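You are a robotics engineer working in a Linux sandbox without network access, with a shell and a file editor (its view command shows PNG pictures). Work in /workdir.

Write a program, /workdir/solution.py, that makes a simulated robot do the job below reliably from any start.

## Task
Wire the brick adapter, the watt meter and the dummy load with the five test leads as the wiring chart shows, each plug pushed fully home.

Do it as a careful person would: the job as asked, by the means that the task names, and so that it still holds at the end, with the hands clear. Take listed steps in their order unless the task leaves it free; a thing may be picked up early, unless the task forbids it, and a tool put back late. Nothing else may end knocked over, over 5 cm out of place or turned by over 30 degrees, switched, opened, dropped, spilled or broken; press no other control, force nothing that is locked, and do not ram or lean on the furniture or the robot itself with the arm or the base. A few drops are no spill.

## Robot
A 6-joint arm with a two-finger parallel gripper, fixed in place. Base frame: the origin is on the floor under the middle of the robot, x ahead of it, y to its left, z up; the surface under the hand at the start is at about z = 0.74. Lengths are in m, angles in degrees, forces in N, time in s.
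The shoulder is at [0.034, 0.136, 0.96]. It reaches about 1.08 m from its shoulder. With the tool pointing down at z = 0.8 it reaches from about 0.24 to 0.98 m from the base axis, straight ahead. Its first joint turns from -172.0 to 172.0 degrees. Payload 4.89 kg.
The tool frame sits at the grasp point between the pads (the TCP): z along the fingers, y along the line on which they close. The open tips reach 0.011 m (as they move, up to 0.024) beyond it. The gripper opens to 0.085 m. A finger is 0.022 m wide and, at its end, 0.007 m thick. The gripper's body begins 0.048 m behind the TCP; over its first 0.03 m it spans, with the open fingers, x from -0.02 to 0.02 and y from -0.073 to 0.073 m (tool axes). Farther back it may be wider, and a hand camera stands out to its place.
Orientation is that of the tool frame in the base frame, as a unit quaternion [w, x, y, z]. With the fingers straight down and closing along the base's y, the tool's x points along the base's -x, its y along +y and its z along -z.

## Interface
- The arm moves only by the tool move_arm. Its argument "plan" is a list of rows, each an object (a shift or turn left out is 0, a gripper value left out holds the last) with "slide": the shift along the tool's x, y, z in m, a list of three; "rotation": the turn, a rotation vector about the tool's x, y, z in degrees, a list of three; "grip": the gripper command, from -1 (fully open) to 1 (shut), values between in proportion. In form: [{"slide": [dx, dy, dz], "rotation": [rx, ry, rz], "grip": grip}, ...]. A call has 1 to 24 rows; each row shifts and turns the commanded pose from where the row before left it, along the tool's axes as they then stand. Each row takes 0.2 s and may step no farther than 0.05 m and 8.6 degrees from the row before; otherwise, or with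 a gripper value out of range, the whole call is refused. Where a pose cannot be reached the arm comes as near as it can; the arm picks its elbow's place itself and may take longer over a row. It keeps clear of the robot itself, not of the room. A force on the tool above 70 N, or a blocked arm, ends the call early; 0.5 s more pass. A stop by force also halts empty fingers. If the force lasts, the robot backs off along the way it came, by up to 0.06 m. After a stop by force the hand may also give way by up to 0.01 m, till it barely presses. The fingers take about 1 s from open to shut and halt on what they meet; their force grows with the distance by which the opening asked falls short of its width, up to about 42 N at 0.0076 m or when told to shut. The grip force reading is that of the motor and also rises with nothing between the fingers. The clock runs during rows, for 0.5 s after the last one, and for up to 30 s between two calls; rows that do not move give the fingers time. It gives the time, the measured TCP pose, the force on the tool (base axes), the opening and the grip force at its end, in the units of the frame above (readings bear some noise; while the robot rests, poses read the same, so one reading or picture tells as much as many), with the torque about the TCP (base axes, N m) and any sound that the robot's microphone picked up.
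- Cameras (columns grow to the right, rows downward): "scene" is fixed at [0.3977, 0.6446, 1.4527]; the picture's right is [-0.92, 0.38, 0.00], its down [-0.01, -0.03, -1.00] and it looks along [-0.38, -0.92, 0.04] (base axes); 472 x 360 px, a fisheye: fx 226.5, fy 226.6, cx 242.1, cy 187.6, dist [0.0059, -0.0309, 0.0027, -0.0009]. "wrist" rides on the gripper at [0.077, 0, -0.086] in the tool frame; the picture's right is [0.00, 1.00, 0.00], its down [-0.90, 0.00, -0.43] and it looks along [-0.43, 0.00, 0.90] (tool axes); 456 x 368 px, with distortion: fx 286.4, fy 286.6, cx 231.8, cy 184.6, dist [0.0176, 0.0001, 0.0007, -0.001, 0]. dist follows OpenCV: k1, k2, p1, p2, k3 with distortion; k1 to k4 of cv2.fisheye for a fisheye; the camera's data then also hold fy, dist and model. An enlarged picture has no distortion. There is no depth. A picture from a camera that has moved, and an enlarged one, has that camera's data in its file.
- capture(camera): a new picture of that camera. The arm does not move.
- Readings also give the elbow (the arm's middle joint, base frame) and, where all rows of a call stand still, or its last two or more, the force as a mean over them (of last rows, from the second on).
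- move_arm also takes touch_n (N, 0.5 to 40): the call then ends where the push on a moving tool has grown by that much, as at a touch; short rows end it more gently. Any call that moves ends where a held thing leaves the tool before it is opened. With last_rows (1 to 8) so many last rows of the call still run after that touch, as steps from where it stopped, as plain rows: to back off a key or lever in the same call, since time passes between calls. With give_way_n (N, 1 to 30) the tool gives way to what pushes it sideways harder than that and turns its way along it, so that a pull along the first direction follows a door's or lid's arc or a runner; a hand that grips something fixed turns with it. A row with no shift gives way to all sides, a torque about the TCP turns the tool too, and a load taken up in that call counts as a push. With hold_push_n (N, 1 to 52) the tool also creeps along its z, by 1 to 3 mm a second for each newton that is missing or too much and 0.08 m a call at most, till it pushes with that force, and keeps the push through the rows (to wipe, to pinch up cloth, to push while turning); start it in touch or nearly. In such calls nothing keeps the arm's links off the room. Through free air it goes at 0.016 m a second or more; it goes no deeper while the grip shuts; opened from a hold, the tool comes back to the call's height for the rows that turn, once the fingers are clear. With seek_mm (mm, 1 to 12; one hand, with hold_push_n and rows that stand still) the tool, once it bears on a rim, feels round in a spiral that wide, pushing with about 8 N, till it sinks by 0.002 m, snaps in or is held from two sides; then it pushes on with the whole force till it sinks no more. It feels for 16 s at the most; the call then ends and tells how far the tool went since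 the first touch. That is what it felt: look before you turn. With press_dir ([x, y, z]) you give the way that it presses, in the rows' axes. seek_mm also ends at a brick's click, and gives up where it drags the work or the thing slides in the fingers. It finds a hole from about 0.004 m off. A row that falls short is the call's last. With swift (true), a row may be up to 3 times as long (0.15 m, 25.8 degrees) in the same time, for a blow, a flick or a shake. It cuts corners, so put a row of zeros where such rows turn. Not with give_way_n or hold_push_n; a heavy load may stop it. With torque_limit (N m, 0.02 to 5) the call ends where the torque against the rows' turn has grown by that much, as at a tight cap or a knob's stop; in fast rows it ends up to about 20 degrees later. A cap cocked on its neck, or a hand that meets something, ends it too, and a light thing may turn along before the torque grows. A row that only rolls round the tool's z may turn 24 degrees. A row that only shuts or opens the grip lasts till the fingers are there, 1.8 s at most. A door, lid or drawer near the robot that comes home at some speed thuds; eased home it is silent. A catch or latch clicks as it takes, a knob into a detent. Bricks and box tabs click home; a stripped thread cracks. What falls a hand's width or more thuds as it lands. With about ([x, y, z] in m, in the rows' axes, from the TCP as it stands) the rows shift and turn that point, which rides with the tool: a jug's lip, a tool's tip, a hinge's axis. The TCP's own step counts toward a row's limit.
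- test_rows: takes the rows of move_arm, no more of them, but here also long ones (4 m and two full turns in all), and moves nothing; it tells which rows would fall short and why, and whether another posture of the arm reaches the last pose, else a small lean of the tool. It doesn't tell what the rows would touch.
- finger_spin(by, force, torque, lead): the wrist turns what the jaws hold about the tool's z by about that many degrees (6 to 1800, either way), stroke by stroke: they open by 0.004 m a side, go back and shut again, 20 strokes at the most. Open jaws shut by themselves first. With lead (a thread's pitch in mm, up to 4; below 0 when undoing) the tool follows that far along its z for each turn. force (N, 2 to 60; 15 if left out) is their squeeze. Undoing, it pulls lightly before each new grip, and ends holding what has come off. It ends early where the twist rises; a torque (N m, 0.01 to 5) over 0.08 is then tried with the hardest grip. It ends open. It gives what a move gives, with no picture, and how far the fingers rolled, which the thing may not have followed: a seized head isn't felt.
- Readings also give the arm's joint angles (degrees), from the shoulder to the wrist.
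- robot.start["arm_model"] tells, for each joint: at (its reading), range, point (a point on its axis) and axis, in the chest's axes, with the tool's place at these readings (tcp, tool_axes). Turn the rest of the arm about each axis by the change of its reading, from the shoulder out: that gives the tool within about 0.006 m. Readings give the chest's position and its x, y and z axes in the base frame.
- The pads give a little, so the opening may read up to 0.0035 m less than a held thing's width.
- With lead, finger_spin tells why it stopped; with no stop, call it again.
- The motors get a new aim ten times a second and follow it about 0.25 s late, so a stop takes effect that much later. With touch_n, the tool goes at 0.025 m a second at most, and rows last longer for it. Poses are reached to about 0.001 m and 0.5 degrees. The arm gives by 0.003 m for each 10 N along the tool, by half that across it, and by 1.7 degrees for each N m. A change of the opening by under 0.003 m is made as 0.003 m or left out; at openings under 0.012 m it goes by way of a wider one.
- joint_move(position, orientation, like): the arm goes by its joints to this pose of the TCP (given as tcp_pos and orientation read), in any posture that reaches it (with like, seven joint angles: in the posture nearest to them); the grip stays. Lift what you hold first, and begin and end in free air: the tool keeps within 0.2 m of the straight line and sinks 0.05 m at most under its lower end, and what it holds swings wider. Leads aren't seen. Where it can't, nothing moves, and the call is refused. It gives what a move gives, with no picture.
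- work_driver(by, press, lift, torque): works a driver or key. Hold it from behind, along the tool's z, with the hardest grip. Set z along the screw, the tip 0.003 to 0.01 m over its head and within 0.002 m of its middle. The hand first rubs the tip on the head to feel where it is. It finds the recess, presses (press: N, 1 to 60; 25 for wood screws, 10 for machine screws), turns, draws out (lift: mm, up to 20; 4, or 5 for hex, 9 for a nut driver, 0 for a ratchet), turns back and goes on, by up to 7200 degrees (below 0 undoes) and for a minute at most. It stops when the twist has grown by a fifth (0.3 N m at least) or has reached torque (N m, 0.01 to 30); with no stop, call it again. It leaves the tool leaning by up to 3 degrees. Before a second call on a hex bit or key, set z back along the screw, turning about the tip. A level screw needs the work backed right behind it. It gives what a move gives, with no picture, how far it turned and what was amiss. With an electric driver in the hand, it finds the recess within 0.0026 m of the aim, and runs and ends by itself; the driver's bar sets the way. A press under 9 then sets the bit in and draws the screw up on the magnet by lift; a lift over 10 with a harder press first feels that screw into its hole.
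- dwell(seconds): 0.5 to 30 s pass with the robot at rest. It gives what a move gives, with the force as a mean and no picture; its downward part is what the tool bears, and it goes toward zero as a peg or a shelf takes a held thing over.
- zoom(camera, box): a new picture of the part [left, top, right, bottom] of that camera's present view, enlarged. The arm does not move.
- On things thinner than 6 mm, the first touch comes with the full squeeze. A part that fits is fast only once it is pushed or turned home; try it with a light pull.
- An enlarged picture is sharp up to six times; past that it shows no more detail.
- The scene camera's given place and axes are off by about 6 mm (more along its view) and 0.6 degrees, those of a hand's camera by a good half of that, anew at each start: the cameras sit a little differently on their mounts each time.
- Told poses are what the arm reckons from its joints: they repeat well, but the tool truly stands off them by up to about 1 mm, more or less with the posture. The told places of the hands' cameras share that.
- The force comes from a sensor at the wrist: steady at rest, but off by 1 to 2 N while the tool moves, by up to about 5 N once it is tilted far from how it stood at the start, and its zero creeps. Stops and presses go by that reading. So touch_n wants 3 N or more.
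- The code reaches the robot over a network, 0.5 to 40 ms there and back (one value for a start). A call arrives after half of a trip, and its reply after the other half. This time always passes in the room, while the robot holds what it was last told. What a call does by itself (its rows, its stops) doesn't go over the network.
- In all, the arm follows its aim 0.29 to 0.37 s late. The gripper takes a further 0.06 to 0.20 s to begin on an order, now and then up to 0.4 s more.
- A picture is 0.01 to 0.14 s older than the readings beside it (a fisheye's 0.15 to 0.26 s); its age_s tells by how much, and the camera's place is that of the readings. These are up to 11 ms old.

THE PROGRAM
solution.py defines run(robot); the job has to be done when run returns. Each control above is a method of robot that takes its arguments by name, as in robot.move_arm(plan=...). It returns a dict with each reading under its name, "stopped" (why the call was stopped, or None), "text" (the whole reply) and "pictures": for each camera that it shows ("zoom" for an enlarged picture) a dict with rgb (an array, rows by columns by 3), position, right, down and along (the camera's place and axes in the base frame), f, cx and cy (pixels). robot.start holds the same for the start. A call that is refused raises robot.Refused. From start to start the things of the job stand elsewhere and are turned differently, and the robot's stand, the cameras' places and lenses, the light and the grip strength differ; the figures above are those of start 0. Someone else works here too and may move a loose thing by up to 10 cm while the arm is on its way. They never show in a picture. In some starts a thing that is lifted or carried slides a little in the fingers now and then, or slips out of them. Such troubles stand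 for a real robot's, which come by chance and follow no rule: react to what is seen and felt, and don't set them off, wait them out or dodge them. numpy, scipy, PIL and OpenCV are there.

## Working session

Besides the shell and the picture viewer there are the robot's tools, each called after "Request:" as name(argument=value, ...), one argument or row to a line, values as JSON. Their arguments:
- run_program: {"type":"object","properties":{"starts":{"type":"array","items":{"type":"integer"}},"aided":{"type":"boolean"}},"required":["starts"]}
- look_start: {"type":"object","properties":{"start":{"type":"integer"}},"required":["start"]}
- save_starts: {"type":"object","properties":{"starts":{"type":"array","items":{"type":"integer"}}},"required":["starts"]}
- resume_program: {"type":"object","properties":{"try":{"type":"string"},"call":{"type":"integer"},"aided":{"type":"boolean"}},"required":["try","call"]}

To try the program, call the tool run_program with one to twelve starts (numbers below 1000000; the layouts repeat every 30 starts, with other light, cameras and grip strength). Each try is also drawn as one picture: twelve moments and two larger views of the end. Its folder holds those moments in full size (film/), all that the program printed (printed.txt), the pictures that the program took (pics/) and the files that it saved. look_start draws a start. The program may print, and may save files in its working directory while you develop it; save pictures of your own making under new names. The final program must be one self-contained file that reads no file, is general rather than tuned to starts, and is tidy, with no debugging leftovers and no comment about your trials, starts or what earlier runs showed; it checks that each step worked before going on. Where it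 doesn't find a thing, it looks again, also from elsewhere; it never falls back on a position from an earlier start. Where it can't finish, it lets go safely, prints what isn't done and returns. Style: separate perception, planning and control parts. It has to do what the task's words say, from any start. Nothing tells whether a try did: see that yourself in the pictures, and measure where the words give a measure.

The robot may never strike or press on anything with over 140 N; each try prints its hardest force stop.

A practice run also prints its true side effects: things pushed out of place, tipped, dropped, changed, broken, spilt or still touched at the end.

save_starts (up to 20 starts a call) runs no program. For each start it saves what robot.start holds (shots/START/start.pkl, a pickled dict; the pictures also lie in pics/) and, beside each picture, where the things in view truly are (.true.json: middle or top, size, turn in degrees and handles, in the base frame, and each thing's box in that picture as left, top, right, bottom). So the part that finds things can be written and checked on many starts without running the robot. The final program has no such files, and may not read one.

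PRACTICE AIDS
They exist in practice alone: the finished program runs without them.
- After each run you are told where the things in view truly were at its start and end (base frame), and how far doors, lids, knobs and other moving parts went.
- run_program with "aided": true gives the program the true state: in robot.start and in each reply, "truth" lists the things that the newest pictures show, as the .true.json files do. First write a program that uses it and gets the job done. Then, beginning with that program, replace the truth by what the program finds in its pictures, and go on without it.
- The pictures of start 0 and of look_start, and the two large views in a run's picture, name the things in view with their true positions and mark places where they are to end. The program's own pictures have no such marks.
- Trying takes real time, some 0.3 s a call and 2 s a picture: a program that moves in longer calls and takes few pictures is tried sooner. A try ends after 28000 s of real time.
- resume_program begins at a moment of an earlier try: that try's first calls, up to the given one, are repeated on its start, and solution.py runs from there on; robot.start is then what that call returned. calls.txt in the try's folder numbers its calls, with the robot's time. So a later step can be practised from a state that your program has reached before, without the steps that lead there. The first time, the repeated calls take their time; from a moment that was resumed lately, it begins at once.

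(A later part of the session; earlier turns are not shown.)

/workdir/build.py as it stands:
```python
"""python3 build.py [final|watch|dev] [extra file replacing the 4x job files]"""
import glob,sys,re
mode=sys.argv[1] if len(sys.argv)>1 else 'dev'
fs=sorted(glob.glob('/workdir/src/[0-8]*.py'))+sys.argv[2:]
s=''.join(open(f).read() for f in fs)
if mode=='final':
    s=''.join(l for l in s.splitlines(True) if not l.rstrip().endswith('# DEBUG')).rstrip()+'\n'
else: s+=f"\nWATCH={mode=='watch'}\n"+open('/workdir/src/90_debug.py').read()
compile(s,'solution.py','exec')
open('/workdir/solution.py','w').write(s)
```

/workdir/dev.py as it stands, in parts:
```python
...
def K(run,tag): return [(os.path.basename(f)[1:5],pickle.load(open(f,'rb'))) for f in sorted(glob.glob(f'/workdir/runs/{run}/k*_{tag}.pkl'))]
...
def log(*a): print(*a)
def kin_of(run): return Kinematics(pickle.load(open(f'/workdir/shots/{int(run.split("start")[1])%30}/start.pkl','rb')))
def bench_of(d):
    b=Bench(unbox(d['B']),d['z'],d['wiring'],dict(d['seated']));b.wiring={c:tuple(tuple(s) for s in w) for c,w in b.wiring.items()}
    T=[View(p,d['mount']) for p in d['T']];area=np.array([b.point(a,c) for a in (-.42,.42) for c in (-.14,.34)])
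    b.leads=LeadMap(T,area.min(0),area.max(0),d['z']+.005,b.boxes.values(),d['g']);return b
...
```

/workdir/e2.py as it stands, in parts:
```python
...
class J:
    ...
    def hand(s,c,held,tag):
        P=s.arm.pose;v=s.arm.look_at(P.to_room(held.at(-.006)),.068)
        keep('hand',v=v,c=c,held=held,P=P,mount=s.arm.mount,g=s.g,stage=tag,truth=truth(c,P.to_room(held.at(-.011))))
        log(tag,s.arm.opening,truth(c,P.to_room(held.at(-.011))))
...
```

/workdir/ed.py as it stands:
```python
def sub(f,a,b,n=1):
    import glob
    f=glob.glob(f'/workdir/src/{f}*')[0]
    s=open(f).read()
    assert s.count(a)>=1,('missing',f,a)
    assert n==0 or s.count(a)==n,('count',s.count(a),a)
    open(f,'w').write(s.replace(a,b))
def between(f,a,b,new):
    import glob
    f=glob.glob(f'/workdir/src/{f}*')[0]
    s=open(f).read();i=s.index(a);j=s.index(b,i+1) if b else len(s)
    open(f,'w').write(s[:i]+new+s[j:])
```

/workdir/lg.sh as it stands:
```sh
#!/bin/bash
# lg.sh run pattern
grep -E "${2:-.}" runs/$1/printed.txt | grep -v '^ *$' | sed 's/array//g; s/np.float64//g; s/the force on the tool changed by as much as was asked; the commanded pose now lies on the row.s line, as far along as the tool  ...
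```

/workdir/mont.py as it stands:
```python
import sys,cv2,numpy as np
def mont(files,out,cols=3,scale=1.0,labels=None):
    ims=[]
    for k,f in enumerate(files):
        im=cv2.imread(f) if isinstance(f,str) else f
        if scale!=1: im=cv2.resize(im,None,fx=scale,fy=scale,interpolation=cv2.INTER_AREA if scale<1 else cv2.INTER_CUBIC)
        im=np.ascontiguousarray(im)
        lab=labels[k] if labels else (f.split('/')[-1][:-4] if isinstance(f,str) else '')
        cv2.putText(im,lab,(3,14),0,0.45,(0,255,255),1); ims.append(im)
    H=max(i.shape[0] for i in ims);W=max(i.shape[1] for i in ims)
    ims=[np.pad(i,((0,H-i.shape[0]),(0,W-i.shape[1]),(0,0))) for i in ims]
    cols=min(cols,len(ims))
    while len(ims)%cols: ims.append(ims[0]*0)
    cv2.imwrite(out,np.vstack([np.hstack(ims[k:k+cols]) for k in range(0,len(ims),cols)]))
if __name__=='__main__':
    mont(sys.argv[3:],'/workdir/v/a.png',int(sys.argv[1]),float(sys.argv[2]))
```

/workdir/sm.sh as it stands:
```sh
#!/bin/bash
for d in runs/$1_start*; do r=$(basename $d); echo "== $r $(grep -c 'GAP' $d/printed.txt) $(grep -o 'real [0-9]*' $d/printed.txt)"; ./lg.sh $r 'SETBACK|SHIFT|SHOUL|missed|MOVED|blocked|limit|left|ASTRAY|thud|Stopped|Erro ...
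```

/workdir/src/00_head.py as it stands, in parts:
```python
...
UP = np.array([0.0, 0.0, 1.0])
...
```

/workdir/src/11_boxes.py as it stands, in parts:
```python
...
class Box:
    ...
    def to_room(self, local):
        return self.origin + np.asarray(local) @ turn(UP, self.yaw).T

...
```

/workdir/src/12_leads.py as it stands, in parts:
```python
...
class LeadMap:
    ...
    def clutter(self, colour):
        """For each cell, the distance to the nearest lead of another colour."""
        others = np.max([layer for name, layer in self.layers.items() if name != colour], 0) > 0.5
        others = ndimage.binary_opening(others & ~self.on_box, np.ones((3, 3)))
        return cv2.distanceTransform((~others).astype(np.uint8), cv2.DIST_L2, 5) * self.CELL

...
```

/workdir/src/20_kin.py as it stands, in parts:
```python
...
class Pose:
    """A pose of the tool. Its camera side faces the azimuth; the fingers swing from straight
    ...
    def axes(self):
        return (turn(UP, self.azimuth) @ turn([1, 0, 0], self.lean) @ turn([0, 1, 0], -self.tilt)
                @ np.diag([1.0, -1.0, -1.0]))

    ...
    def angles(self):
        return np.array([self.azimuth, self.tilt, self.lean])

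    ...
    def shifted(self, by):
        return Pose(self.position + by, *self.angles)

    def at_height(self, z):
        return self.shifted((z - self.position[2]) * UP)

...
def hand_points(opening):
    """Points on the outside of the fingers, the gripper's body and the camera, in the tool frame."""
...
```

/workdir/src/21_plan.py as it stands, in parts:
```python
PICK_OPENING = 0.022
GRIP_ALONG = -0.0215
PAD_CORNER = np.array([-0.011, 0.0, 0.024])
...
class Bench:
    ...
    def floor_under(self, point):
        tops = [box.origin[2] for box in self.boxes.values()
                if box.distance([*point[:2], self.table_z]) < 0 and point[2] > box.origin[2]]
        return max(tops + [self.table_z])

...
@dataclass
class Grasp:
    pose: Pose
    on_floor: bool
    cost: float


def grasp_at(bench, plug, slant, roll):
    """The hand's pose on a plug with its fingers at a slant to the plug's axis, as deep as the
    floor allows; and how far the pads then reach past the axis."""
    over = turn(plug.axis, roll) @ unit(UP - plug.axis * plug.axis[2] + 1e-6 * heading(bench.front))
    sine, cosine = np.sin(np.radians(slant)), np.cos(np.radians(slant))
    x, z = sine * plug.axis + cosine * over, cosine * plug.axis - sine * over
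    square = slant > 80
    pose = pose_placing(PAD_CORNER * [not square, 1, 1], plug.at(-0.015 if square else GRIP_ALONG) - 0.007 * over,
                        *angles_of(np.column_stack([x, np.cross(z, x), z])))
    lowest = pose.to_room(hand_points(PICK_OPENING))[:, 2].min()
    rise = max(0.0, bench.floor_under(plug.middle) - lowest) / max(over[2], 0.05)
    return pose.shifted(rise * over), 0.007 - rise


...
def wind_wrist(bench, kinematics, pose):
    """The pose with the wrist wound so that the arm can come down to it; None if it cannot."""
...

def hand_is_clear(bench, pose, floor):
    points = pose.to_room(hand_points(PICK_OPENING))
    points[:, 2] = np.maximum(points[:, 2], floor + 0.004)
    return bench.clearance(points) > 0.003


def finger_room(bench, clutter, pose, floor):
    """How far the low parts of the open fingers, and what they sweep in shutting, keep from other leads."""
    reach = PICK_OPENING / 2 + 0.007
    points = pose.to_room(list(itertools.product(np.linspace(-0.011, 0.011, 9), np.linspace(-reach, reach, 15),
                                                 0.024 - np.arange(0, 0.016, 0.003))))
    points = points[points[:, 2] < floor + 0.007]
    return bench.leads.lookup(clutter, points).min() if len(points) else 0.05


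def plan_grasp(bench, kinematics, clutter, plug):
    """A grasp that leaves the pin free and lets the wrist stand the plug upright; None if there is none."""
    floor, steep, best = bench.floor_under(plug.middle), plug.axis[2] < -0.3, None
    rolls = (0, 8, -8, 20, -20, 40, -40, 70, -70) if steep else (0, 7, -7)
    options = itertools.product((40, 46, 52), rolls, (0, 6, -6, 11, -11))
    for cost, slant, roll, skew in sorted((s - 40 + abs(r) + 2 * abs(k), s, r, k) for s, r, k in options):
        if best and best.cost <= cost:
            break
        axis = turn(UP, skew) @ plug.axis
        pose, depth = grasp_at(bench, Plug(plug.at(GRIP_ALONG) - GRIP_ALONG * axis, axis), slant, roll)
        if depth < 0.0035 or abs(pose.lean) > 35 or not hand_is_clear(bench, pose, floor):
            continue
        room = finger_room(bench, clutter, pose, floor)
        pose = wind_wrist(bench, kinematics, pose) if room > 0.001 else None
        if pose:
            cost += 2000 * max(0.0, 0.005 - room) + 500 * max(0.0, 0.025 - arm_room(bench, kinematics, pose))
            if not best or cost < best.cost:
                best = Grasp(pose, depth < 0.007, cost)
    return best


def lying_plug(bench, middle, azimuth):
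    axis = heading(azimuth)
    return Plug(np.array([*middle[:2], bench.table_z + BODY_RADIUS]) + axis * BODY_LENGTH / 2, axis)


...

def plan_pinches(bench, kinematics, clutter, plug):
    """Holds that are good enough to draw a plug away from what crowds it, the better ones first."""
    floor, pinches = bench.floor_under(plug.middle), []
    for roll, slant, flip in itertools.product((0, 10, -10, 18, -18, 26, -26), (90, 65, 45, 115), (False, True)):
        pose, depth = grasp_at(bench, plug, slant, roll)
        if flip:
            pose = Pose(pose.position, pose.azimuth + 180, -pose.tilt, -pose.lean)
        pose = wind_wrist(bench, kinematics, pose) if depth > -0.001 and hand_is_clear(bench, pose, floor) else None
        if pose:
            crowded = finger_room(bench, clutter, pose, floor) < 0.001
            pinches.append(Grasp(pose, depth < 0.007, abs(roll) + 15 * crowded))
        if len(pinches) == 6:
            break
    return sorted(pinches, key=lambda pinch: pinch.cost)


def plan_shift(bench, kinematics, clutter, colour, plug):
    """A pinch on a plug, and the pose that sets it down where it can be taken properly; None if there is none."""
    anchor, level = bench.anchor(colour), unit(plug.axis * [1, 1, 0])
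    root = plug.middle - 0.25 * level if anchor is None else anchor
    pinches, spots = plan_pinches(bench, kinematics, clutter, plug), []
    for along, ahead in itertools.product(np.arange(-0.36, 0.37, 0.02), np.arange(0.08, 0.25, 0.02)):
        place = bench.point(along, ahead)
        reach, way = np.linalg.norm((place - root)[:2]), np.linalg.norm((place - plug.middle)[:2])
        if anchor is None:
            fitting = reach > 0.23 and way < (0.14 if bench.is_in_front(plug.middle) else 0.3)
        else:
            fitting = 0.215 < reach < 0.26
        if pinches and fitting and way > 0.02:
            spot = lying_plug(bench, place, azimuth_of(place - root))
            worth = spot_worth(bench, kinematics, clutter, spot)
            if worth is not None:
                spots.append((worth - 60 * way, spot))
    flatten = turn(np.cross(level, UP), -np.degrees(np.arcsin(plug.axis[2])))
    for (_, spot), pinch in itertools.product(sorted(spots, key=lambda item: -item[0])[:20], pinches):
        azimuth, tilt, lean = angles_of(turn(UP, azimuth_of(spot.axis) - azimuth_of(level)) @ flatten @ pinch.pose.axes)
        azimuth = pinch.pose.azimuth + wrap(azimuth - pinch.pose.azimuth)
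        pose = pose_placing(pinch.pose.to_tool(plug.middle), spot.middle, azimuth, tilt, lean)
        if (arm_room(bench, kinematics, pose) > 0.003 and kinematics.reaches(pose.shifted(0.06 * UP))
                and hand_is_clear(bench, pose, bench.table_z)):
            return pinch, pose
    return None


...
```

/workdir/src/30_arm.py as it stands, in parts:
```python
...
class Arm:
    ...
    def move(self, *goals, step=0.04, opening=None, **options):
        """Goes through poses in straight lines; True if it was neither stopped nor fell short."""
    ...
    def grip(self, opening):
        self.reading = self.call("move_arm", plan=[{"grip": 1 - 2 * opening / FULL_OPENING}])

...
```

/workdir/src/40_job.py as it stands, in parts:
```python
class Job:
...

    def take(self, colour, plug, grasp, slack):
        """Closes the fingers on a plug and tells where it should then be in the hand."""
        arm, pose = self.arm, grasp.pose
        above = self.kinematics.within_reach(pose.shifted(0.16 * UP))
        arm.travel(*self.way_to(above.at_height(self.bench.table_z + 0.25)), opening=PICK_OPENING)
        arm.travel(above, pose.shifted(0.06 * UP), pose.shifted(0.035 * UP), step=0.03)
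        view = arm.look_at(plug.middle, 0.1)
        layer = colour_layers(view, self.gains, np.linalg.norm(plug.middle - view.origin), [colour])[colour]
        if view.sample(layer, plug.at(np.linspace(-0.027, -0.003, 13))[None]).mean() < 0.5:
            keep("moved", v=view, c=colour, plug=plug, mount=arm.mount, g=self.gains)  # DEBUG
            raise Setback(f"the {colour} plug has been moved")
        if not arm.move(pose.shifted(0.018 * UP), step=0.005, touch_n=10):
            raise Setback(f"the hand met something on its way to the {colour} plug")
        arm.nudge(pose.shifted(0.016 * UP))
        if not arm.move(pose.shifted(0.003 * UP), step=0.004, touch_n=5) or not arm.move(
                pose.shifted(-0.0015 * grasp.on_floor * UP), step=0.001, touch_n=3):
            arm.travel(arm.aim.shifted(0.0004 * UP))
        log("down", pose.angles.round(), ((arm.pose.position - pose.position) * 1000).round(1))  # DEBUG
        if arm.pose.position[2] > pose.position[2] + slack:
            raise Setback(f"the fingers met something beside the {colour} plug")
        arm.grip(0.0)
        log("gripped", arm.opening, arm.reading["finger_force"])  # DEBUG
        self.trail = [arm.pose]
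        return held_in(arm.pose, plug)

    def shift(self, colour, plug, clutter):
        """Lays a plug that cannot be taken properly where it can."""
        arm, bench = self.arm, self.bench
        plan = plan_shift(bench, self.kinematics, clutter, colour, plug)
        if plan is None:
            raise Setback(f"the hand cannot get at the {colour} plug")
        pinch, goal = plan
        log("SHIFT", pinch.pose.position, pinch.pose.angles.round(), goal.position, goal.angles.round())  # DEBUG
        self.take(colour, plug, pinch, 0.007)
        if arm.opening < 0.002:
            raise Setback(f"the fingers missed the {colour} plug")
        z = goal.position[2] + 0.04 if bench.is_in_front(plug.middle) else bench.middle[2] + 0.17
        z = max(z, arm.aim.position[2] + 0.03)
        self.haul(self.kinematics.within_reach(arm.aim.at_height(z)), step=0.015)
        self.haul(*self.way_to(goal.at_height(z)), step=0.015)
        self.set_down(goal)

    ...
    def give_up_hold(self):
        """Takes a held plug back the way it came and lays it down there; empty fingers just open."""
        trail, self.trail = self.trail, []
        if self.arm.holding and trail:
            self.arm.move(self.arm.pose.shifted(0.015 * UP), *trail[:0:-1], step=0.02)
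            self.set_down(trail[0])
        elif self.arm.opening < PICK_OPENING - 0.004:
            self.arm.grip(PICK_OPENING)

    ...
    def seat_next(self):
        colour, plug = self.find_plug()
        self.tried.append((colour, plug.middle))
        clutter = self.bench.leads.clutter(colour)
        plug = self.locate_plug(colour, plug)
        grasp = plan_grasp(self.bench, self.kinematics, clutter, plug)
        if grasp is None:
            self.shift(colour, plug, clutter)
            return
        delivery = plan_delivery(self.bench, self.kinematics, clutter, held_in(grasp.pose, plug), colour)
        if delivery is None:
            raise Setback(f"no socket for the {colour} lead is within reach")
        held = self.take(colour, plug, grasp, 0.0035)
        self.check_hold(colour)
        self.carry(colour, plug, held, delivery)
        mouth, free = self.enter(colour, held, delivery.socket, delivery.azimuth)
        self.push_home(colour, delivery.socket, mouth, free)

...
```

View /workdir/v/a.png

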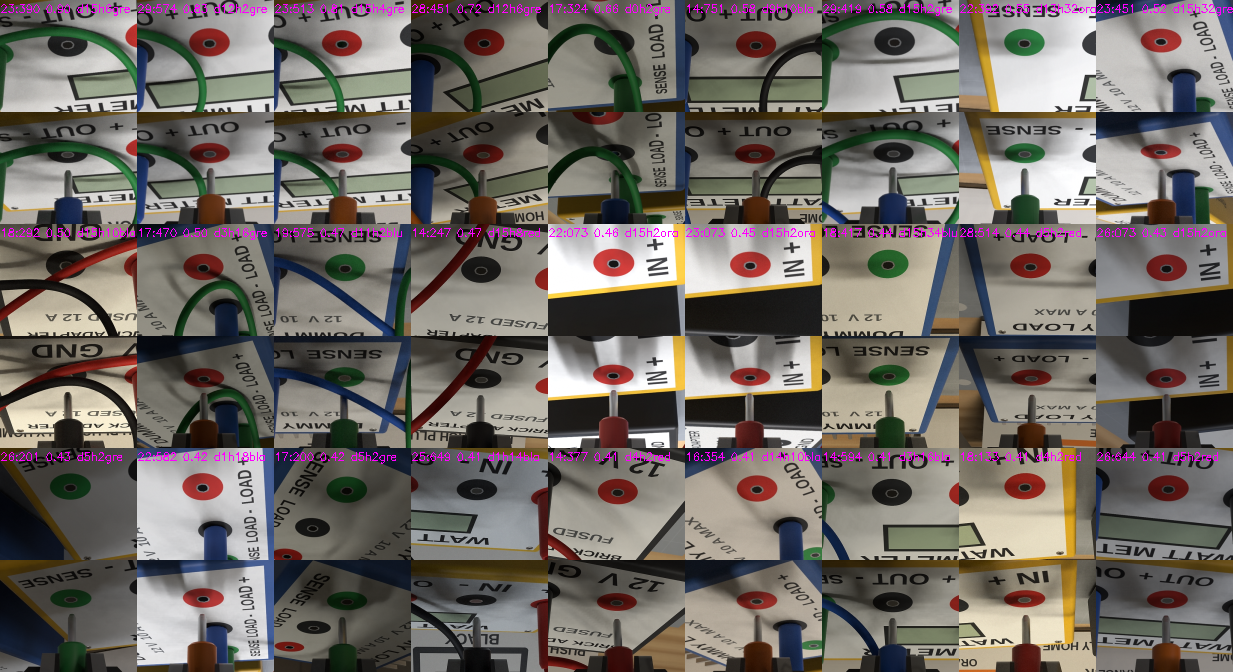

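View /workdir/v/b.png

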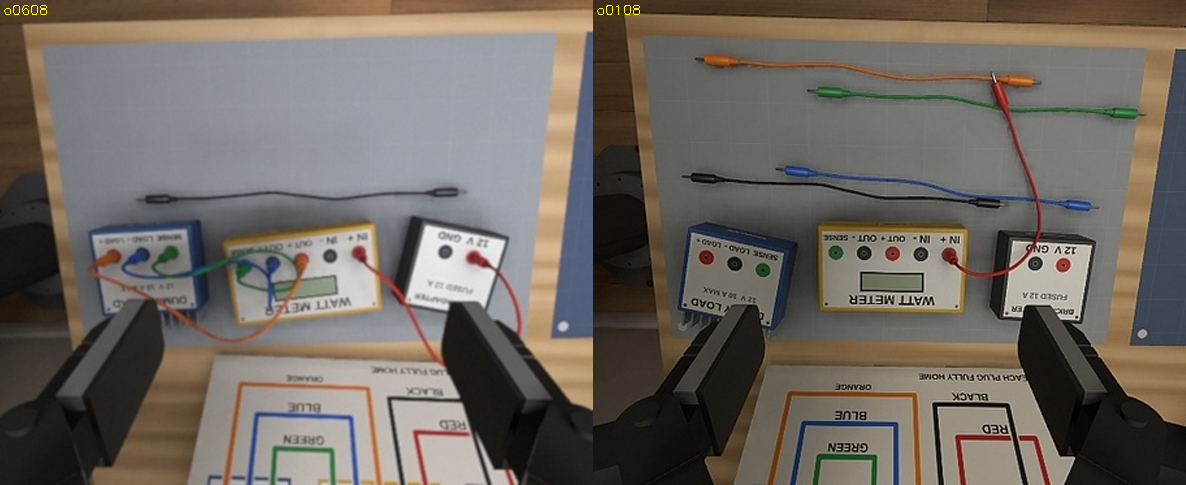

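```bash
cd /workdir && python3 - <<'E'
from ed import *
sub('21_','PICK_OPENING = 0.022\n','PICK_OPENING, PINCH_OPENING = 0.022, 0.017\nFULL_DEPTH, FIRM_DEPTH = 0.007, 0.0025\n')
sub('21_','''class Grasp:
    pose: Pose
    on_floor: bool
    cost: float
''','''class Grasp:
    """Where the hand comes down on a plug, how wide open, and how far the pads reach past the plug's axis."""
    pose: Pose
    opening: float
    depth: float
    cost: float
''')
sub('21_','def grasp_at(bench, plug, slant, roll):','def grasp_at(bench, plug, slant, roll, opening=PICK_OPENING):')
sub('21_','- 0.007 * over,','- FULL_DEPTH * over,')
sub('21_','lowest = pose.to_room(hand_points(PICK_OPENING))','lowest = pose.to_room(hand_points(opening))')
sub('21_','0.007 - rise','FULL_DEPTH - rise')
sub('21_','''def hand_is_clear(bench, pose, floor):
    points = pose.to_room(hand_points(PICK_OPENING))''','''def hand_is_clear(bench, pose, floor, opening=PICK_OPENING):
    points = pose.to_room(hand_points(opening))''')
sub('21_','def finger_room(bench, clutter, pose, floor):','def finger_room(bench, clutter, pose, floor, opening=PICK_OPENING):')
sub('21_','reach = PICK_OPENING / 2 + 0.007','reach = opening / 2 + 0.007')
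sub('21_','Grasp(pose, depth < 0.007, cost)','Grasp(pose, PICK_OPENING, depth, cost)')
between('21_','def plan_pinches','def plan_shift','''def plan_pinches(bench, kinematics, clutter, plug):
    """Holds that are good enough to draw a plug away from what crowds it, the better ones first."""
    floor, pinches = bench.floor_under(plug.middle), []
    rolls = (0, 7, -7, 12, -12, 16, -16, 20, -20, 25, -25)
    for roll, slant, flip in itertools.product(rolls, (90, 65, 45, 115), (False, True)):
        pose, depth = grasp_at(bench, plug, slant, roll, PINCH_OPENING)
        if flip:
            pose = Pose(pose.position, pose.azimuth + 180, -pose.tilt, -pose.lean)
        if depth < -0.002 or not hand_is_clear(bench, pose, floor, PINCH_OPENING):
            continue
        pose = wind_wrist(bench, kinematics, pose)
        if pose:
            crowded = finger_room(bench, clutter, pose, floor, PINCH_OPENING) < 0.001
            pinches.append(Grasp(pose, PINCH_OPENING, depth, abs(roll) + 15 * crowded + 15 * (depth < FIRM_DEPTH)))
        if len(pinches) == 6:
            break
    return sorted(pinches, key=lambda pinch: pinch.cost)


''')
sub('21_','''    """A pinch on a plug, and the pose that sets it down where it can be taken properly; None if there is none."""''','''    """A pinch on a plug, and the pose that brings it to where it can be taken properly; None if there is none.
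    Fingers that have to lean too far to hold the plug rake it out sideways instead."""''')
sub('21_','''    pinches, spots = plan_pinches(bench, kinematics, clutter, plug), []
''','''    pinches, spots = plan_pinches(bench, kinematics, clutter, plug), []
    if pinches and pinches[0].depth < FIRM_DEPTH:
        pose, side = pinches[0].pose, np.cross(UP, level)
        return pinches[0], pose.shifted(-0.06 * np.sign(side @ pose.axes[:, 2]) * side)
    pinches = [pinch for pinch in pinches if pinch.depth >= FIRM_DEPTH]
''')
sub('40_','''    def take(self, colour, plug, grasp, slack):
        """Closes the fingers on a plug and tells where it should then be in the hand."""''','''    def straddle(self, colour, plug, grasp, slack):
        """Lowers the open fingers to either side of a plug."""''')
sub('40_','''0.25)), opening=PICK_OPENING)''','''0.25)), opening=grasp.opening)''')
sub('40_','-0.0015 * grasp.on_floor * UP','-0.0015 * (grasp.depth < FULL_DEPTH) * UP')
sub('40_','''beside the {colour} plug")
        arm.grip(0.0)
''','''beside the {colour} plug")

    def close_on(self, plug):
        """Closes the fingers on a plug and tells where it should then be in the hand."""
        arm = self.arm
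        arm.grip(0.0)
''')
sub('40_','''        self.take(colour, plug, pinch, 0.007)
''','''        self.straddle(colour, plug, pinch, 0.007)
        if pinch.depth < FIRM_DEPTH:
            arm.move(goal.at_height(arm.aim.position[2] + 0.0005), step=0.004, touch_n=8)
            arm.grip(PICK_OPENING)
            return
        self.close_on(plug)
''')
sub('40_','''        held = self.take(colour, plug, grasp, 0.0035)
''','''        self.straddle(colour, plug, grasp, 0.0035)
        held = self.close_on(plug)
''')
sub('40_','elif self.arm.opening < PICK_OPENING - 0.004:','elif self.arm.opening < PINCH_OPENING - 0.002:')
sub('40_','log("SHIFT", pinch.pose.position','log("SHIFT", pinch.depth, pinch.pose.position')
E
python3 - <<'E'
from dev import *
d=dict(K('017_start29','survey'))['0608'];b=bench_of(d);k=kin_of('017_start29');cl=b.leads.clutter('black')
for y in (0.2,0.194,0.188,0.182,0.176,0.17):
    r=plan_shift(b,k,cl,'black',lying_plug(b,[.594,y],180));print(y,r and (r[0].pose.angles.round(),round(r[0].depth,4),r[1].position))
E
python3 build.py dev
```

```text
0.2 (array([180.,   0.,   7.]), np.float64(0.0042), array([0.6213, 0.2657, 0.7655]))
0.194 (array([180.,   0.,   7.]), np.float64(0.0042), array([0.6214, 0.2657, 0.7655]))
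0.188 (array([180.,   0.,  12.]), np.float64(0.0029), array([0.6221, 0.2675, 0.7665]))
0.182 (array([180.,   0.,  16.]), np.float64(0.0019), array([0.594 , 0.2481, 0.7671]))
0.176 (array([180.,   0.,  25.]), np.float64(-0.0005), array([0.594 , 0.2464, 0.7681]))
0.17 None
```

Request:
run_program(
  starts=[29,32,51,40,50,54,53,59],
  aided=true,
)

```text
start 29: the program ran to its end; ended at 782 s after 757 calls; force stops 0; side effects: none; picture: runs/018_start29/film.png
truly, at the start (base frame, m): red test lead middle [0.775, 0.261, 0.743]; red banana plug middle [0.962, 0.265, 0.746], turned 91.0 degrees; red banana plug middle [0.588, 0.258, 0.746], turned 91.0 degrees; black test lead middle [0.78, 0.188, 0.743]; black banana plug middle [0.967, 0.188, 0.746], turned 90.0 degrees; black banana plug middle [0.593, 0.188, 0.746], turned 90.0 degrees; orange test lead middle [0.872, 0.346, 0.743]; orange banana plug middle [1.059, 0.328, 0.746], turned 85.0 degrees; orange banana plug middle [0.686, 0.364, 0.746], turned 85.0 degrees; blue test lead middle [0.908, 0.213, 0.743]; blue banana plug middle [0.722, 0.23, 0.746], turned 85.0 degrees; green test lead middle [0.718, 0.299, 0.743]; green banana plug middle [0.905, 0.305, 0.746], turned 92.0 degrees; green banana plug middle [0.532, 0.292, 0.746], turned 92.0 degrees; dummy load middle [0.588, 0.093, 0.765], turned -178.0 degrees; watt meter middle [0.781, 0.092, 0.764], turned -174.0 degrees
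truly, at the end (base frame, m): red test lead middle [0.931, 0.073, 0.873]; red banana plug middle [0.986, 0.113, 0.803], turned 94.0 degrees; red banana plug middle [0.848, 0.121, 0.801], turned 104.0 degrees; black test lead middle [0.853, 0.113, 0.825]; black banana plug middle [0.952, 0.12, 0.803], turned -49.0 degrees; black banana plug middle [0.813, 0.118, 0.801], turned 18.0 degrees; orange test lead middle [0.675, 0.089, 0.863]; orange banana plug middle [0.778, 0.114, 0.801], turned 109.0 degrees; orange banana plug middle [0.552, 0.124, 0.803], turned 95.0 degrees; blue test lead middle [0.692, 0.107, 0.832]; blue banana plug middle [0.744, 0.111, 0.801], turned 110.0 degrees; blue banana plug middle [0.587, 0.125, 0.803], turned 85.0 degrees; green test lead middle [0.708, 0.112, 0.823]; green banana plug middle [0.622, 0.127, 0.803], turned 71.0 degrees; green banana plug middle [0.709, 0.107, 0.801], turned 105.0 degrees; watt meter middle [0.781, 0.092, 0.764], turned -174.0 degrees
                                                                                                                                                                                                                                                                                                                                                                                                                                                                                                                                                                                                                                                                                                                                                                                                                                                                                                                                                                                                                                                                                                                                                                                                                                                                                                                                                                                                                                        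                                                                                                                                                                                                                                                                                                                                                                                                                                                                                                                                                                                                                                                                                                                                                                                                                                                                                                                                                                                                                                                                                                                      
[757 782s] real 967.6465 cpu 85.1251

start 32: the program ran to its end; ended at 868 s after 787 calls; force stops 0; side effects: none; picture: runs/018_start32/film.png
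truly, at the start (base frame, m): red test lead middle [0.869, 0.254, 0.744]; red banana plug middle [1.056, 0.245, 0.746], turned 88.0 degrees; red banana plug middle [0.683, 0.264, 0.746], turned 89.0 degrees; black test lead middle [0.803, 0.186, 0.743]; black banana plug middle [0.99, 0.19, 0.746], turned 91.0 degrees; black banana plug middle [0.616, 0.182, 0.746], turned 91.0 degrees; orange test lead middle [0.819, 0.351, 0.743]; orange banana plug middle [1.006, 0.349, 0.746], turned 90.0 degrees; orange banana plug middle [0.632, 0.352, 0.746], turned 90.0 degrees; blue test lead middle [0.777, 0.236, 0.744]; blue banana plug middle [0.964, 0.239, 0.746], turned 93.0 degrees; blue banana plug middle [0.591, 0.254, 0.746], turned 80.0 degrees; green test lead middle [0.681, 0.241, 0.743]; green banana plug middle [0.86, 0.295, 0.746], turned 104.0 degrees; green banana plug middle [0.502, 0.189, 0.746], turned 104.0 degrees; wiring chart middle [0.722, -0.14, 0.873], turned 180.0 degrees
truly, at the end (base frame, m): red test lead middle [0.942, 0.068, 0.879]; red banana plug middle [0.994, 0.107, 0.803], turned 139.0 degrees; red banana plug middle [0.858, 0.11, 0.801], turned 78.0 degrees; black test lead middle [0.862, 0.101, 0.825]; black banana plug middle [0.959, 0.102, 0.803], turned -48.0 degrees; black banana plug middle [0.824, 0.109, 0.801], turned 12.0 degrees; orange test lead middle [0.682, 0.081, 0.844]; orange banana plug middle [0.789, 0.109, 0.801], turned 68.0 degrees; orange banana plug middle [0.562, 0.12, 0.803], turned 102.0 degrees; blue test lead middle [0.706, 0.11, 0.829]; blue banana plug middle [0.754, 0.109, 0.801], turned 69.0 degrees; blue banana plug middle [0.597, 0.12, 0.803], turned 104.0 degrees; green test lead middle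 [0.721, 0.107, 0.823]; green banana plug middle [0.632, 0.12, 0.803], turned 110.0 degrees; green banana plug middle [0.718, 0.108, 0.801], turned 82.0 degrees; watt meter middle [0.789, 0.087, 0.764], turned -179.0 degrees
                                                                                                                                                                                                                                                                                                                                                                                                                                                                                                                                                                                                                                                                                                                                                                                                                                                                                                                                                                                                                                                                                                                                                                                                                                                                                                                                                                                                                                                                                                                                                                                                                                                                                                                                                                                                                                                                                                                                                                                                                                                                                                                                                                                                                                                               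                                                                                                                                                                                                                                                                                              
[787 868s] real 1139.8001 cpu 92.8265

start 51: the program ran to its end; ended at 736 s after 721 calls; force stops 0; side effects: none; picture: runs/018_start51/film.png
truly, at the start (base frame, m): red test lead middle [0.711, 0.203, 0.743]; red banana plug middle [0.898, 0.2, 0.746], turned 89.0 degrees; red banana plug middle [0.524, 0.206, 0.746], turned 89.0 degrees; black test lead middle [0.785, 0.138, 0.743]; black banana plug middle [0.972, 0.126, 0.746], turned 82.0 degrees; black banana plug middle [0.598, 0.14, 0.746], turned 89.0 degrees; orange test lead middle [0.725, 0.282, 0.743]; orange banana plug middle [0.538, 0.282, 0.746], turned 90.0 degrees; blue test lead middle [0.877, 0.16, 0.743]; blue banana plug middle [0.692, 0.192, 0.746], turned 80.0 degrees; green test lead middle [0.713, 0.239, 0.743]; green banana plug middle [0.526, 0.243, 0.746], turned 89.0 degrees; dummy load middle [0.581, 0.041, 0.765], turned 175.0 degrees; watt meter middle [0.777, 0.046, 0.764], turned -171.0 degrees
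truly, at the end (base frame, m): red test lead middle [0.921, 0.033, 0.876]; red banana plug middle [0.971, 0.074, 0.803], turned 80.0 degrees; red banana plug middle [0.843, 0.078, 0.801], turned 106.0 degrees; black test lead middle [0.839, 0.067, 0.828]; black banana plug middle [0.936, 0.076, 0.803], turned -61.0 degrees; black banana plug middle [0.808, 0.073, 0.801], turned 13.0 degrees; orange test lead middle [0.67, 0.046, 0.872]; orange banana plug middle [0.774, 0.067, 0.801], turned 111.0 degrees; blue test lead middle [0.691, 0.062, 0.828]; blue banana plug middle [0.739, 0.062, 0.801], turned 67.0 degrees; blue banana plug middle [0.584, 0.074, 0.803], turned 98.0 degrees; green test lead middle [0.701, 0.06, 0.82]; green banana plug middle [0.619, 0.071, 0.803], turned 64.0 degrees; green banana plug middle [0.704, 0.056, 0.801], turned 109.0 degrees; brick adapter middle [0.952, 0.053, 0.765], turned 177.0 degrees; watt meter middle [0.777, 0.046, 0.764], turned -171.0 degrees
                                                                                                                                                                                                                                                                                                                                                                                                                                                                                                                                                                                                                                                                                                                                                                                                                                                                                                                                                                                                                                                                                                                                                                                                                                                                                                                                                                                                                                               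                                                                                                                                                                                                                                                                                                                                                                                                                                                                                                                                                                                                                                                                                                                                                                                                                                                                                                                                                                                                                                                                                                               
[721 736s] real 918.8525 cpu 80.0872

start 40: the program ran to its end; ended at 809 s after 742 calls; force stops 0; side effects: none; picture: runs/018_start40/film.png
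truly, at the start (base frame, m): red test lead middle [0.768, 0.26, 0.743]; red banana plug middle [0.955, 0.26, 0.746], turned 90.0 degrees; red banana plug middle [0.581, 0.26, 0.746], turned 90.0 degrees; black test lead middle [0.704, 0.187, 0.743]; black banana plug middle [0.891, 0.185, 0.746], turned 89.0 degrees; black banana plug middle [0.517, 0.19, 0.746], turned 89.0 degrees; orange test lead middle [0.877, 0.318, 0.743]; orange banana plug middle [1.063, 0.297, 0.746], turned 83.0 degrees; orange banana plug middle [0.692, 0.343, 0.746], turned 79.0 degrees; blue test lead middle [0.775, 0.208, 0.743]; blue banana plug middle [0.962, 0.213, 0.746], turned 91.0 degrees; blue banana plug middle [0.588, 0.204, 0.746], turned 91.0 degrees; green test lead middle [0.781, 0.336, 0.743]; green banana plug middle [0.966, 0.359, 0.746], turned 97.0 degrees; green banana plug middle [0.595, 0.312, 0.746], turned 97.0 degrees
truly, at the end (base frame, m): red test lead middle [0.943, 0.081, 0.885]; red banana plug middle [0.988, 0.124, 0.803], turned 91.0 degrees; red banana plug middle [0.856, 0.1, 0.801], turned 107.0 degrees; black test lead middle [0.857, 0.095, 0.826]; black banana plug middle [0.821, 0.094, 0.801], turned 158.0 degrees; black banana plug middle [0.953, 0.122, 0.803], turned 171.0 degrees; orange test lead middle [0.684, 0.064, 0.862]; orange banana plug middle [0.787, 0.088, 0.801], turned 113.0 degrees; blue test lead middle [0.677, 0.044, 0.849]; blue banana plug middle [0.753, 0.081, 0.801], turned 77.0 degrees; green test lead middle [0.722, 0.085, 0.82]; green banana plug middle [0.638, 0.111, 0.803], turned 70.0 degrees; green banana plug middle [0.718, 0.075, 0.801], turned 102.0 degrees; brick adapter middle [0.972, 0.101, 0.765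], turned -176.0 degrees; watt meter middle [0.791, 0.066, 0.764], turned -170.0 degrees; dummy load middle [0.604, 0.077, 0.765], turned -179.0 degrees
                                                                                                                                                                                                                                                                                                                                                                                                                                                                                                                                                                                                                                                                                                                                                                                                                                                                                                                                                                                                                                                                                                                                                                                                                                                                                                                                                                                                                                                                                                                                                                                                                                                                                                                                                                                                                                                                                                                                                                                                                                                                                                                                                                                                                                                                                                                                       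                                                                                                                                                                                                                       
[742 808s] real 1019.376 cpu 86.8678

start 50: the program ran to its end; ended at 690 s after 695 calls; force stops 0; side effects: none; picture: runs/018_start50/film.png
truly, at the start (base frame, m): red test lead middle [0.836, 0.268, 0.743]; red banana plug middle [1.023, 0.268, 0.746], turned 90.0 degrees; red banana plug middle [0.65, 0.258, 0.746], turned 97.0 degrees; black test lead middle [0.708, 0.188, 0.743]; black banana plug middle [0.895, 0.186, 0.746], turned 89.0 degrees; black banana plug middle [0.521, 0.19, 0.746], turned 89.0 degrees; orange test lead middle [0.677, 0.339, 0.743]; orange banana plug middle [0.864, 0.332, 0.746], turned 88.0 degrees; blue test lead middle [0.796, 0.213, 0.743]; blue banana plug middle [0.983, 0.215, 0.746], turned 91.0 degrees; blue banana plug middle [0.609, 0.211, 0.746], turned 91.0 degrees; green test lead middle [0.651, 0.277, 0.743]; green banana plug middle [0.837, 0.293, 0.746], turned 95.0 degrees; green banana plug middle [0.465, 0.259, 0.746], turned 95.0 degrees; wiring chart middle [0.776, -0.152, 0.873], turned 178.0 degrees; dummy load middle [0.544, 0.074, 0.765], turned 172.0 degrees
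truly, at the end (base frame, m): red test lead middle [0.832, 0.107, 0.825]; red banana plug middle [0.924, 0.087, 0.803], turned -66.0 degrees; red banana plug middle [0.8, 0.125, 0.801], turned 14.0 degrees; black test lead middle [0.865, 0.098, 0.825]; black banana plug middle [0.765, 0.122, 0.801], turned 64.0 degrees; black banana plug middle [0.89, 0.086, 0.803], turned 86.0 degrees; orange test lead middle [0.641, 0.111, 0.852]; orange banana plug middle [0.73, 0.119, 0.801], turned 117.0 degrees; orange banana plug middle [0.514, 0.112, 0.803], turned 85.0 degrees; blue test lead middle [0.65, 0.106, 0.825]; blue banana plug middle [0.695, 0.117, 0.801], turned 62.0 degrees; blue banana plug middle [0.548, 0.107, 0.803], turned 95.0 degrees; green test lead middle [0.648, 0.067, 0.881]; green banana plug middle [0.66, 0.113, 0.801], turned 109.0 degrees; green banana plug middle [0.583, 0.102, 0.803], turned 83.0 degrees; brick adapter middle [0.908, 0.065, 0.765], turned -178.0 degrees
                                                                                                                                                                                                                                                                                                                                                                                                                                                                                                                                                                                                                                                                                                                                                                                                                                                                                                                                                                                                                                                                                                                                                                                                                                                                                                                                                                                                                                            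                                                                                                                                                                                                                                                                                                                                                                                                                                                                                                                                                                                                                                                                                                                                                                                                                                                                                                                                                                                                                                                                                                                  
[695 690s] real 909.4447 cpu 82.6909

start 54: the program ran to its end; ended at 717 s after 694 calls; force stops 0; side effects: none; picture: runs/018_start54/film.png
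truly, at the start (base frame, m): red test lead middle [0.705, 0.192, 0.744]; red banana plug middle [0.877, 0.239, 0.746], turned 126.0 degrees; red banana plug middle [0.52, 0.19, 0.746], turned 94.0 degrees; black test lead middle [0.71, 0.139, 0.743]; black banana plug middle [0.897, 0.145, 0.746], turned 92.0 degrees; black banana plug middle [0.523, 0.133, 0.746], turned 92.0 degrees; orange test lead middle [0.841, 0.308, 0.743]; orange banana plug middle [1.027, 0.293, 0.746], turned 85.0 degrees; orange banana plug middle [0.654, 0.322, 0.746], turned 85.0 degrees; blue test lead middle [0.893, 0.134, 0.743]; blue banana plug middle [1.079, 0.147, 0.746], turned 94.0 degrees; blue banana plug middle [0.706, 0.12, 0.746], turned 94.0 degrees; green test lead middle [0.832, 0.196, 0.743]; green banana plug middle [1.017, 0.219, 0.746], turned 97.0 degrees; green banana plug middle [0.646, 0.172, 0.746], turned 98.0 degrees; dummy load middle [0.577, 0.03, 0.765], turned 170.0 degrees
truly, at the end (base frame, m): red test lead middle [0.924, 0.009, 0.85]; red banana plug middle [0.984, 0.067, 0.803], turned 39.0 degrees; red banana plug middle [0.849, 0.058, 0.801], turned 101.0 degrees; black test lead middle [0.849, 0.05, 0.843]; black banana plug middle [0.814, 0.056, 0.801], turned 151.0 degrees; black banana plug middle [0.949, 0.063, 0.803], turned 28.0 degrees; orange test lead middle [0.67, 0.027, 0.853]; orange banana plug middle [0.779, 0.055, 0.801], turned 70.0 degrees; orange banana plug middle [0.548, 0.069, 0.803], turned 82.0 degrees; blue test lead middle [0.681, 0.042, 0.842]; blue banana plug middle [0.583, 0.063, 0.803], turned 169.0 degrees; blue banana plug middle [0.745, 0.053, 0.801], turned -20.0 degrees; green test lead middle [0.683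, -0.002, 0.846]; green banana plug middle [0.709, 0.051, 0.801], turned 73.0 degrees; green banana plug middle [0.617, 0.056, 0.803], turned 81.0 degrees; brick adapter middle [0.968, 0.043, 0.765], turned -175.0 degrees
                                                                                                                                                                                                                                                                                                                                                                                                                                                                                                                                                                                                                                                                                                                                                                                                                                                                                                                                                                                                                                                                                                                                                                                                                                                                                                                                                                                                                                                                                                                                                                                                                                                                                                                                                                                                                                                                                                                                                                                                                                                                                                                                                                                                                                                                  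                                                                                                                                                                                                                                                                                            
[694 717s] real 953.1803 cpu 80.4248

start 53: the program ran to its end; ended at 807 s after 778 calls; force stops 0; side effects: none; picture: runs/018_start53/film.png
truly, at the start (base frame, m): red test lead middle [0.768, 0.26, 0.743]; red banana plug middle [0.955, 0.26, 0.746], turned 90.0 degrees; red banana plug middle [0.581, 0.26, 0.746], turned 90.0 degrees; black test lead middle [0.78, 0.188, 0.743]; black banana plug middle [0.967, 0.188, 0.746], turned 90.0 degrees; black banana plug middle [0.593, 0.188, 0.746], turned 90.0 degrees; orange test lead middle [0.863, 0.354, 0.743]; orange banana plug middle [0.676, 0.359, 0.746], turned 88.0 degrees; blue test lead middle [0.874, 0.238, 0.743]; blue banana plug middle [0.687, 0.23, 0.746], turned 92.0 degrees; green test lead middle [0.742, 0.313, 0.743]; green banana plug middle [0.929, 0.311, 0.746], turned 89.0 degrees; green banana plug middle [0.555, 0.316, 0.746], turned 89.0 degrees; dummy load middle [0.594, 0.093, 0.765], turned -175.0 degrees; watt meter middle [0.78, 0.076, 0.764], turned -172.0 degrees
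truly, at the end (base frame, m): red test lead middle [0.933, 0.079, 0.883]; red banana plug middle [0.984, 0.119, 0.803], turned 89.0 degrees; red banana plug middle [0.846, 0.107, 0.801], turned 107.0 degrees; black test lead middle [0.85, 0.103, 0.826]; black banana plug middle [0.811, 0.102, 0.801], turned 155.0 degrees; black banana plug middle [0.949, 0.124, 0.803], turned 169.0 degrees; orange test lead middle [0.677, 0.081, 0.85]; orange banana plug middle [0.777, 0.098, 0.801], turned 111.0 degrees; orange banana plug middle [0.557, 0.123, 0.803], turned 98.0 degrees; blue test lead middle [0.686, 0.094, 0.826]; blue banana plug middle [0.742, 0.093, 0.801], turned 66.0 degrees; blue banana plug middle [0.591, 0.126, 0.803], turned 78.0 degrees; green test lead middle [0.71, 0.096, 0.824]; green banana plug middle [0.626, 0.129, 0.803], turned 64.0 degrees; green banana plug middle [0.707, 0.088, 0.801], turned 89.0 degrees; watt meter middle [0.78, 0.076, 0.764], turned -172.0 degrees
                                                                                                                                                                                                                                                                                                                                                                                                                                                                                                                                                                                                                                                                                                                                                                                                                                                                                                                                                                                                                                                                                                                                                                                                                                                                                                                                                                                                                                            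                                                                                                                                                                                                                                                                                                                                                                                                                                                                                                                                                                                                                                                                                                                                                                                                                                                                                                                                                                                                                                                                                                                 
[778 807s] real 1022.2701 cpu 90.8888

start 59: the program ran to its end; ended at 818 s after 764 calls; force stops 0; side effects: none; picture: runs/018_start59/film.png
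truly, at the start (base frame, m): red test lead middle [0.775, 0.261, 0.743]; black test lead middle [0.78, 0.188, 0.743]; black banana plug middle [0.593, 0.188, 0.746], turned 90.0 degrees; orange test lead middle [0.872, 0.346, 0.743]; orange banana plug middle [0.686, 0.364, 0.746], turned 85.0 degrees; blue test lead middle [0.908, 0.213, 0.743]; green test lead middle [0.718, 0.299, 0.743]; green banana plug middle [0.905, 0.305, 0.746], turned 92.0 degrees; green banana plug middle [0.532, 0.292, 0.746], turned 92.0 degrees
truly, at the end (base frame, m): red test lead middle [0.931, 0.074, 0.875]; red banana plug middle [0.986, 0.113, 0.803], turned 94.0 degrees; red banana plug middle [0.848, 0.121, 0.801], turned 103.0 degrees; black test lead middle [0.853, 0.113, 0.825]; black banana plug middle [0.952, 0.12, 0.803], turned -51.0 degrees; black banana plug middle [0.813, 0.118, 0.801], turned 18.0 degrees; orange test lead middle [0.675, 0.096, 0.872]; orange banana plug middle [0.778, 0.114, 0.801], turned 108.0 degrees; orange banana plug middle [0.552, 0.124, 0.803], turned 95.0 degrees; blue test lead middle [0.691, 0.109, 0.839]; blue banana plug middle [0.744, 0.111, 0.801], turned 109.0 degrees; blue banana plug middle [0.587, 0.125, 0.803], turned 85.0 degrees; green test lead middle [0.708, 0.113, 0.824]; green banana plug middle [0.622, 0.127, 0.803], turned 71.0 degrees; green banana plug middle [0.709, 0.107, 0.801], turned 106.0 degrees; watt meter middle [0.781, 0.092, 0.764], turned -174.0 degrees
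                                                                                                                                                                                                                                                                                                                                                                                                                                                                                                                                                                                                                                                                                                                                                                                                                                                                                                                                                                                                                                                                                                                                                                                                                                                                                                                                                                                                                                                                                                                                                                                                                                                                                                                                                                                                                                                                                                                                                                                                                                                                                                                                                                                                                                                                                                                                                                                                                                                                                                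                                                             
[764 818s] real 1025.2272 cpu 89.4463
```

```bash
cd /workdir && ls && wc -l src/*.py && ./sm.sh 018 | head -80
```

```text
build.py
dev.py
e1.py
e2.py
e3.py
e4.py
e5.py
ed.py
lg.sh
lib0.py
mk5.py
mont.py
pics
runs
shots
sm.sh
solution.py
src
start0
t1.py
t2.py
t3.py
t4.py
t5.py
t6.py
t7.py
t8.py
v
   79 src/00_head.py
   85 src/10_view.py
  182 src/11_boxes.py
  166 src/12_leads.py
  163 src/13_plugfit.py
   72 src/14_chart.py
  142 src/20_kin.py
  345 src/21_plan.py
  110 src/30_arm.py
  448 src/40_job.py
   42 src/90_debug.py
 1834 total
== 018_start29 20 real 967
[117 112s] SHIFT 0.0062 [0.7565 0.3123 0.7642] [138. -2. 0.] [0.6604 0.2624 0.7638] [143. -0. 0.]
[589 607s] SHIFT 0.0029 [0.5939 0.1927 0.7667] [180. -1. 12.] [0.6219 0.2676 0.7665] [161. 0. 12.]
== 018_start32 20 real 1139
[258 275s] SETBACK the green plug has turned in the fingers
[620 687s] SHIFT 0.003 [0.6187 0.1869 0.7674] [181. -1. 12.] [0.6354 0.2632 0.7672] [163. 0. 12.]
[633 706s] stop: row 6: the held thing left the tool [0.6351, 0.2633, 0.807] [0.3, -1.1, 0.1]
[633 706s] SETBACK the arm did not get there: row 6: the held thing left the tool
== 018_start40 20 real 1019
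[304 317s] SETBACK the black plug has been moved
== 018_start50 20 real 909
== 018_start51 20 real 918
[113 111s] SHIFT 0.0061 [0.7201 0.2515 0.763 ] [147. -0. 0.] [0.6686 0.2331 0.7629] [138. -0. 0.]
== 018_start53 20 real 1022
[122 120s] SETBACK the fingers met something beside the red plug
[586 595s] SHIFT 0.0032 [0.5942 0.1892 0.7652] [180. -5. 12.] [0.582 0.2785 0.764 ] [162. 0. 12.]
[595 607s] SETBACK the fingers met something beside the black plug
[611 622s] SHIFT 0.0023 [0.9602 0.1922 0.7673] [180. -24. 16.] [0.9602 0.2522 0.7673] [180. -24. 16.]
== 018_start54 20 real 953
== 018_start59 20 real 1025
[117 117s] SHIFT 0.0063 [0.7683 0.3108 0.7634] [137. -4. 0.] [0.6622 0.2625 0.7625] [143. -0. 0.]
[596 637s] SHIFT 0.0029 [0.5957 0.1934 0.7655] [180. -1. 12.] [0.6236 0.2676 0.7654] [162. 0. 12.]
```

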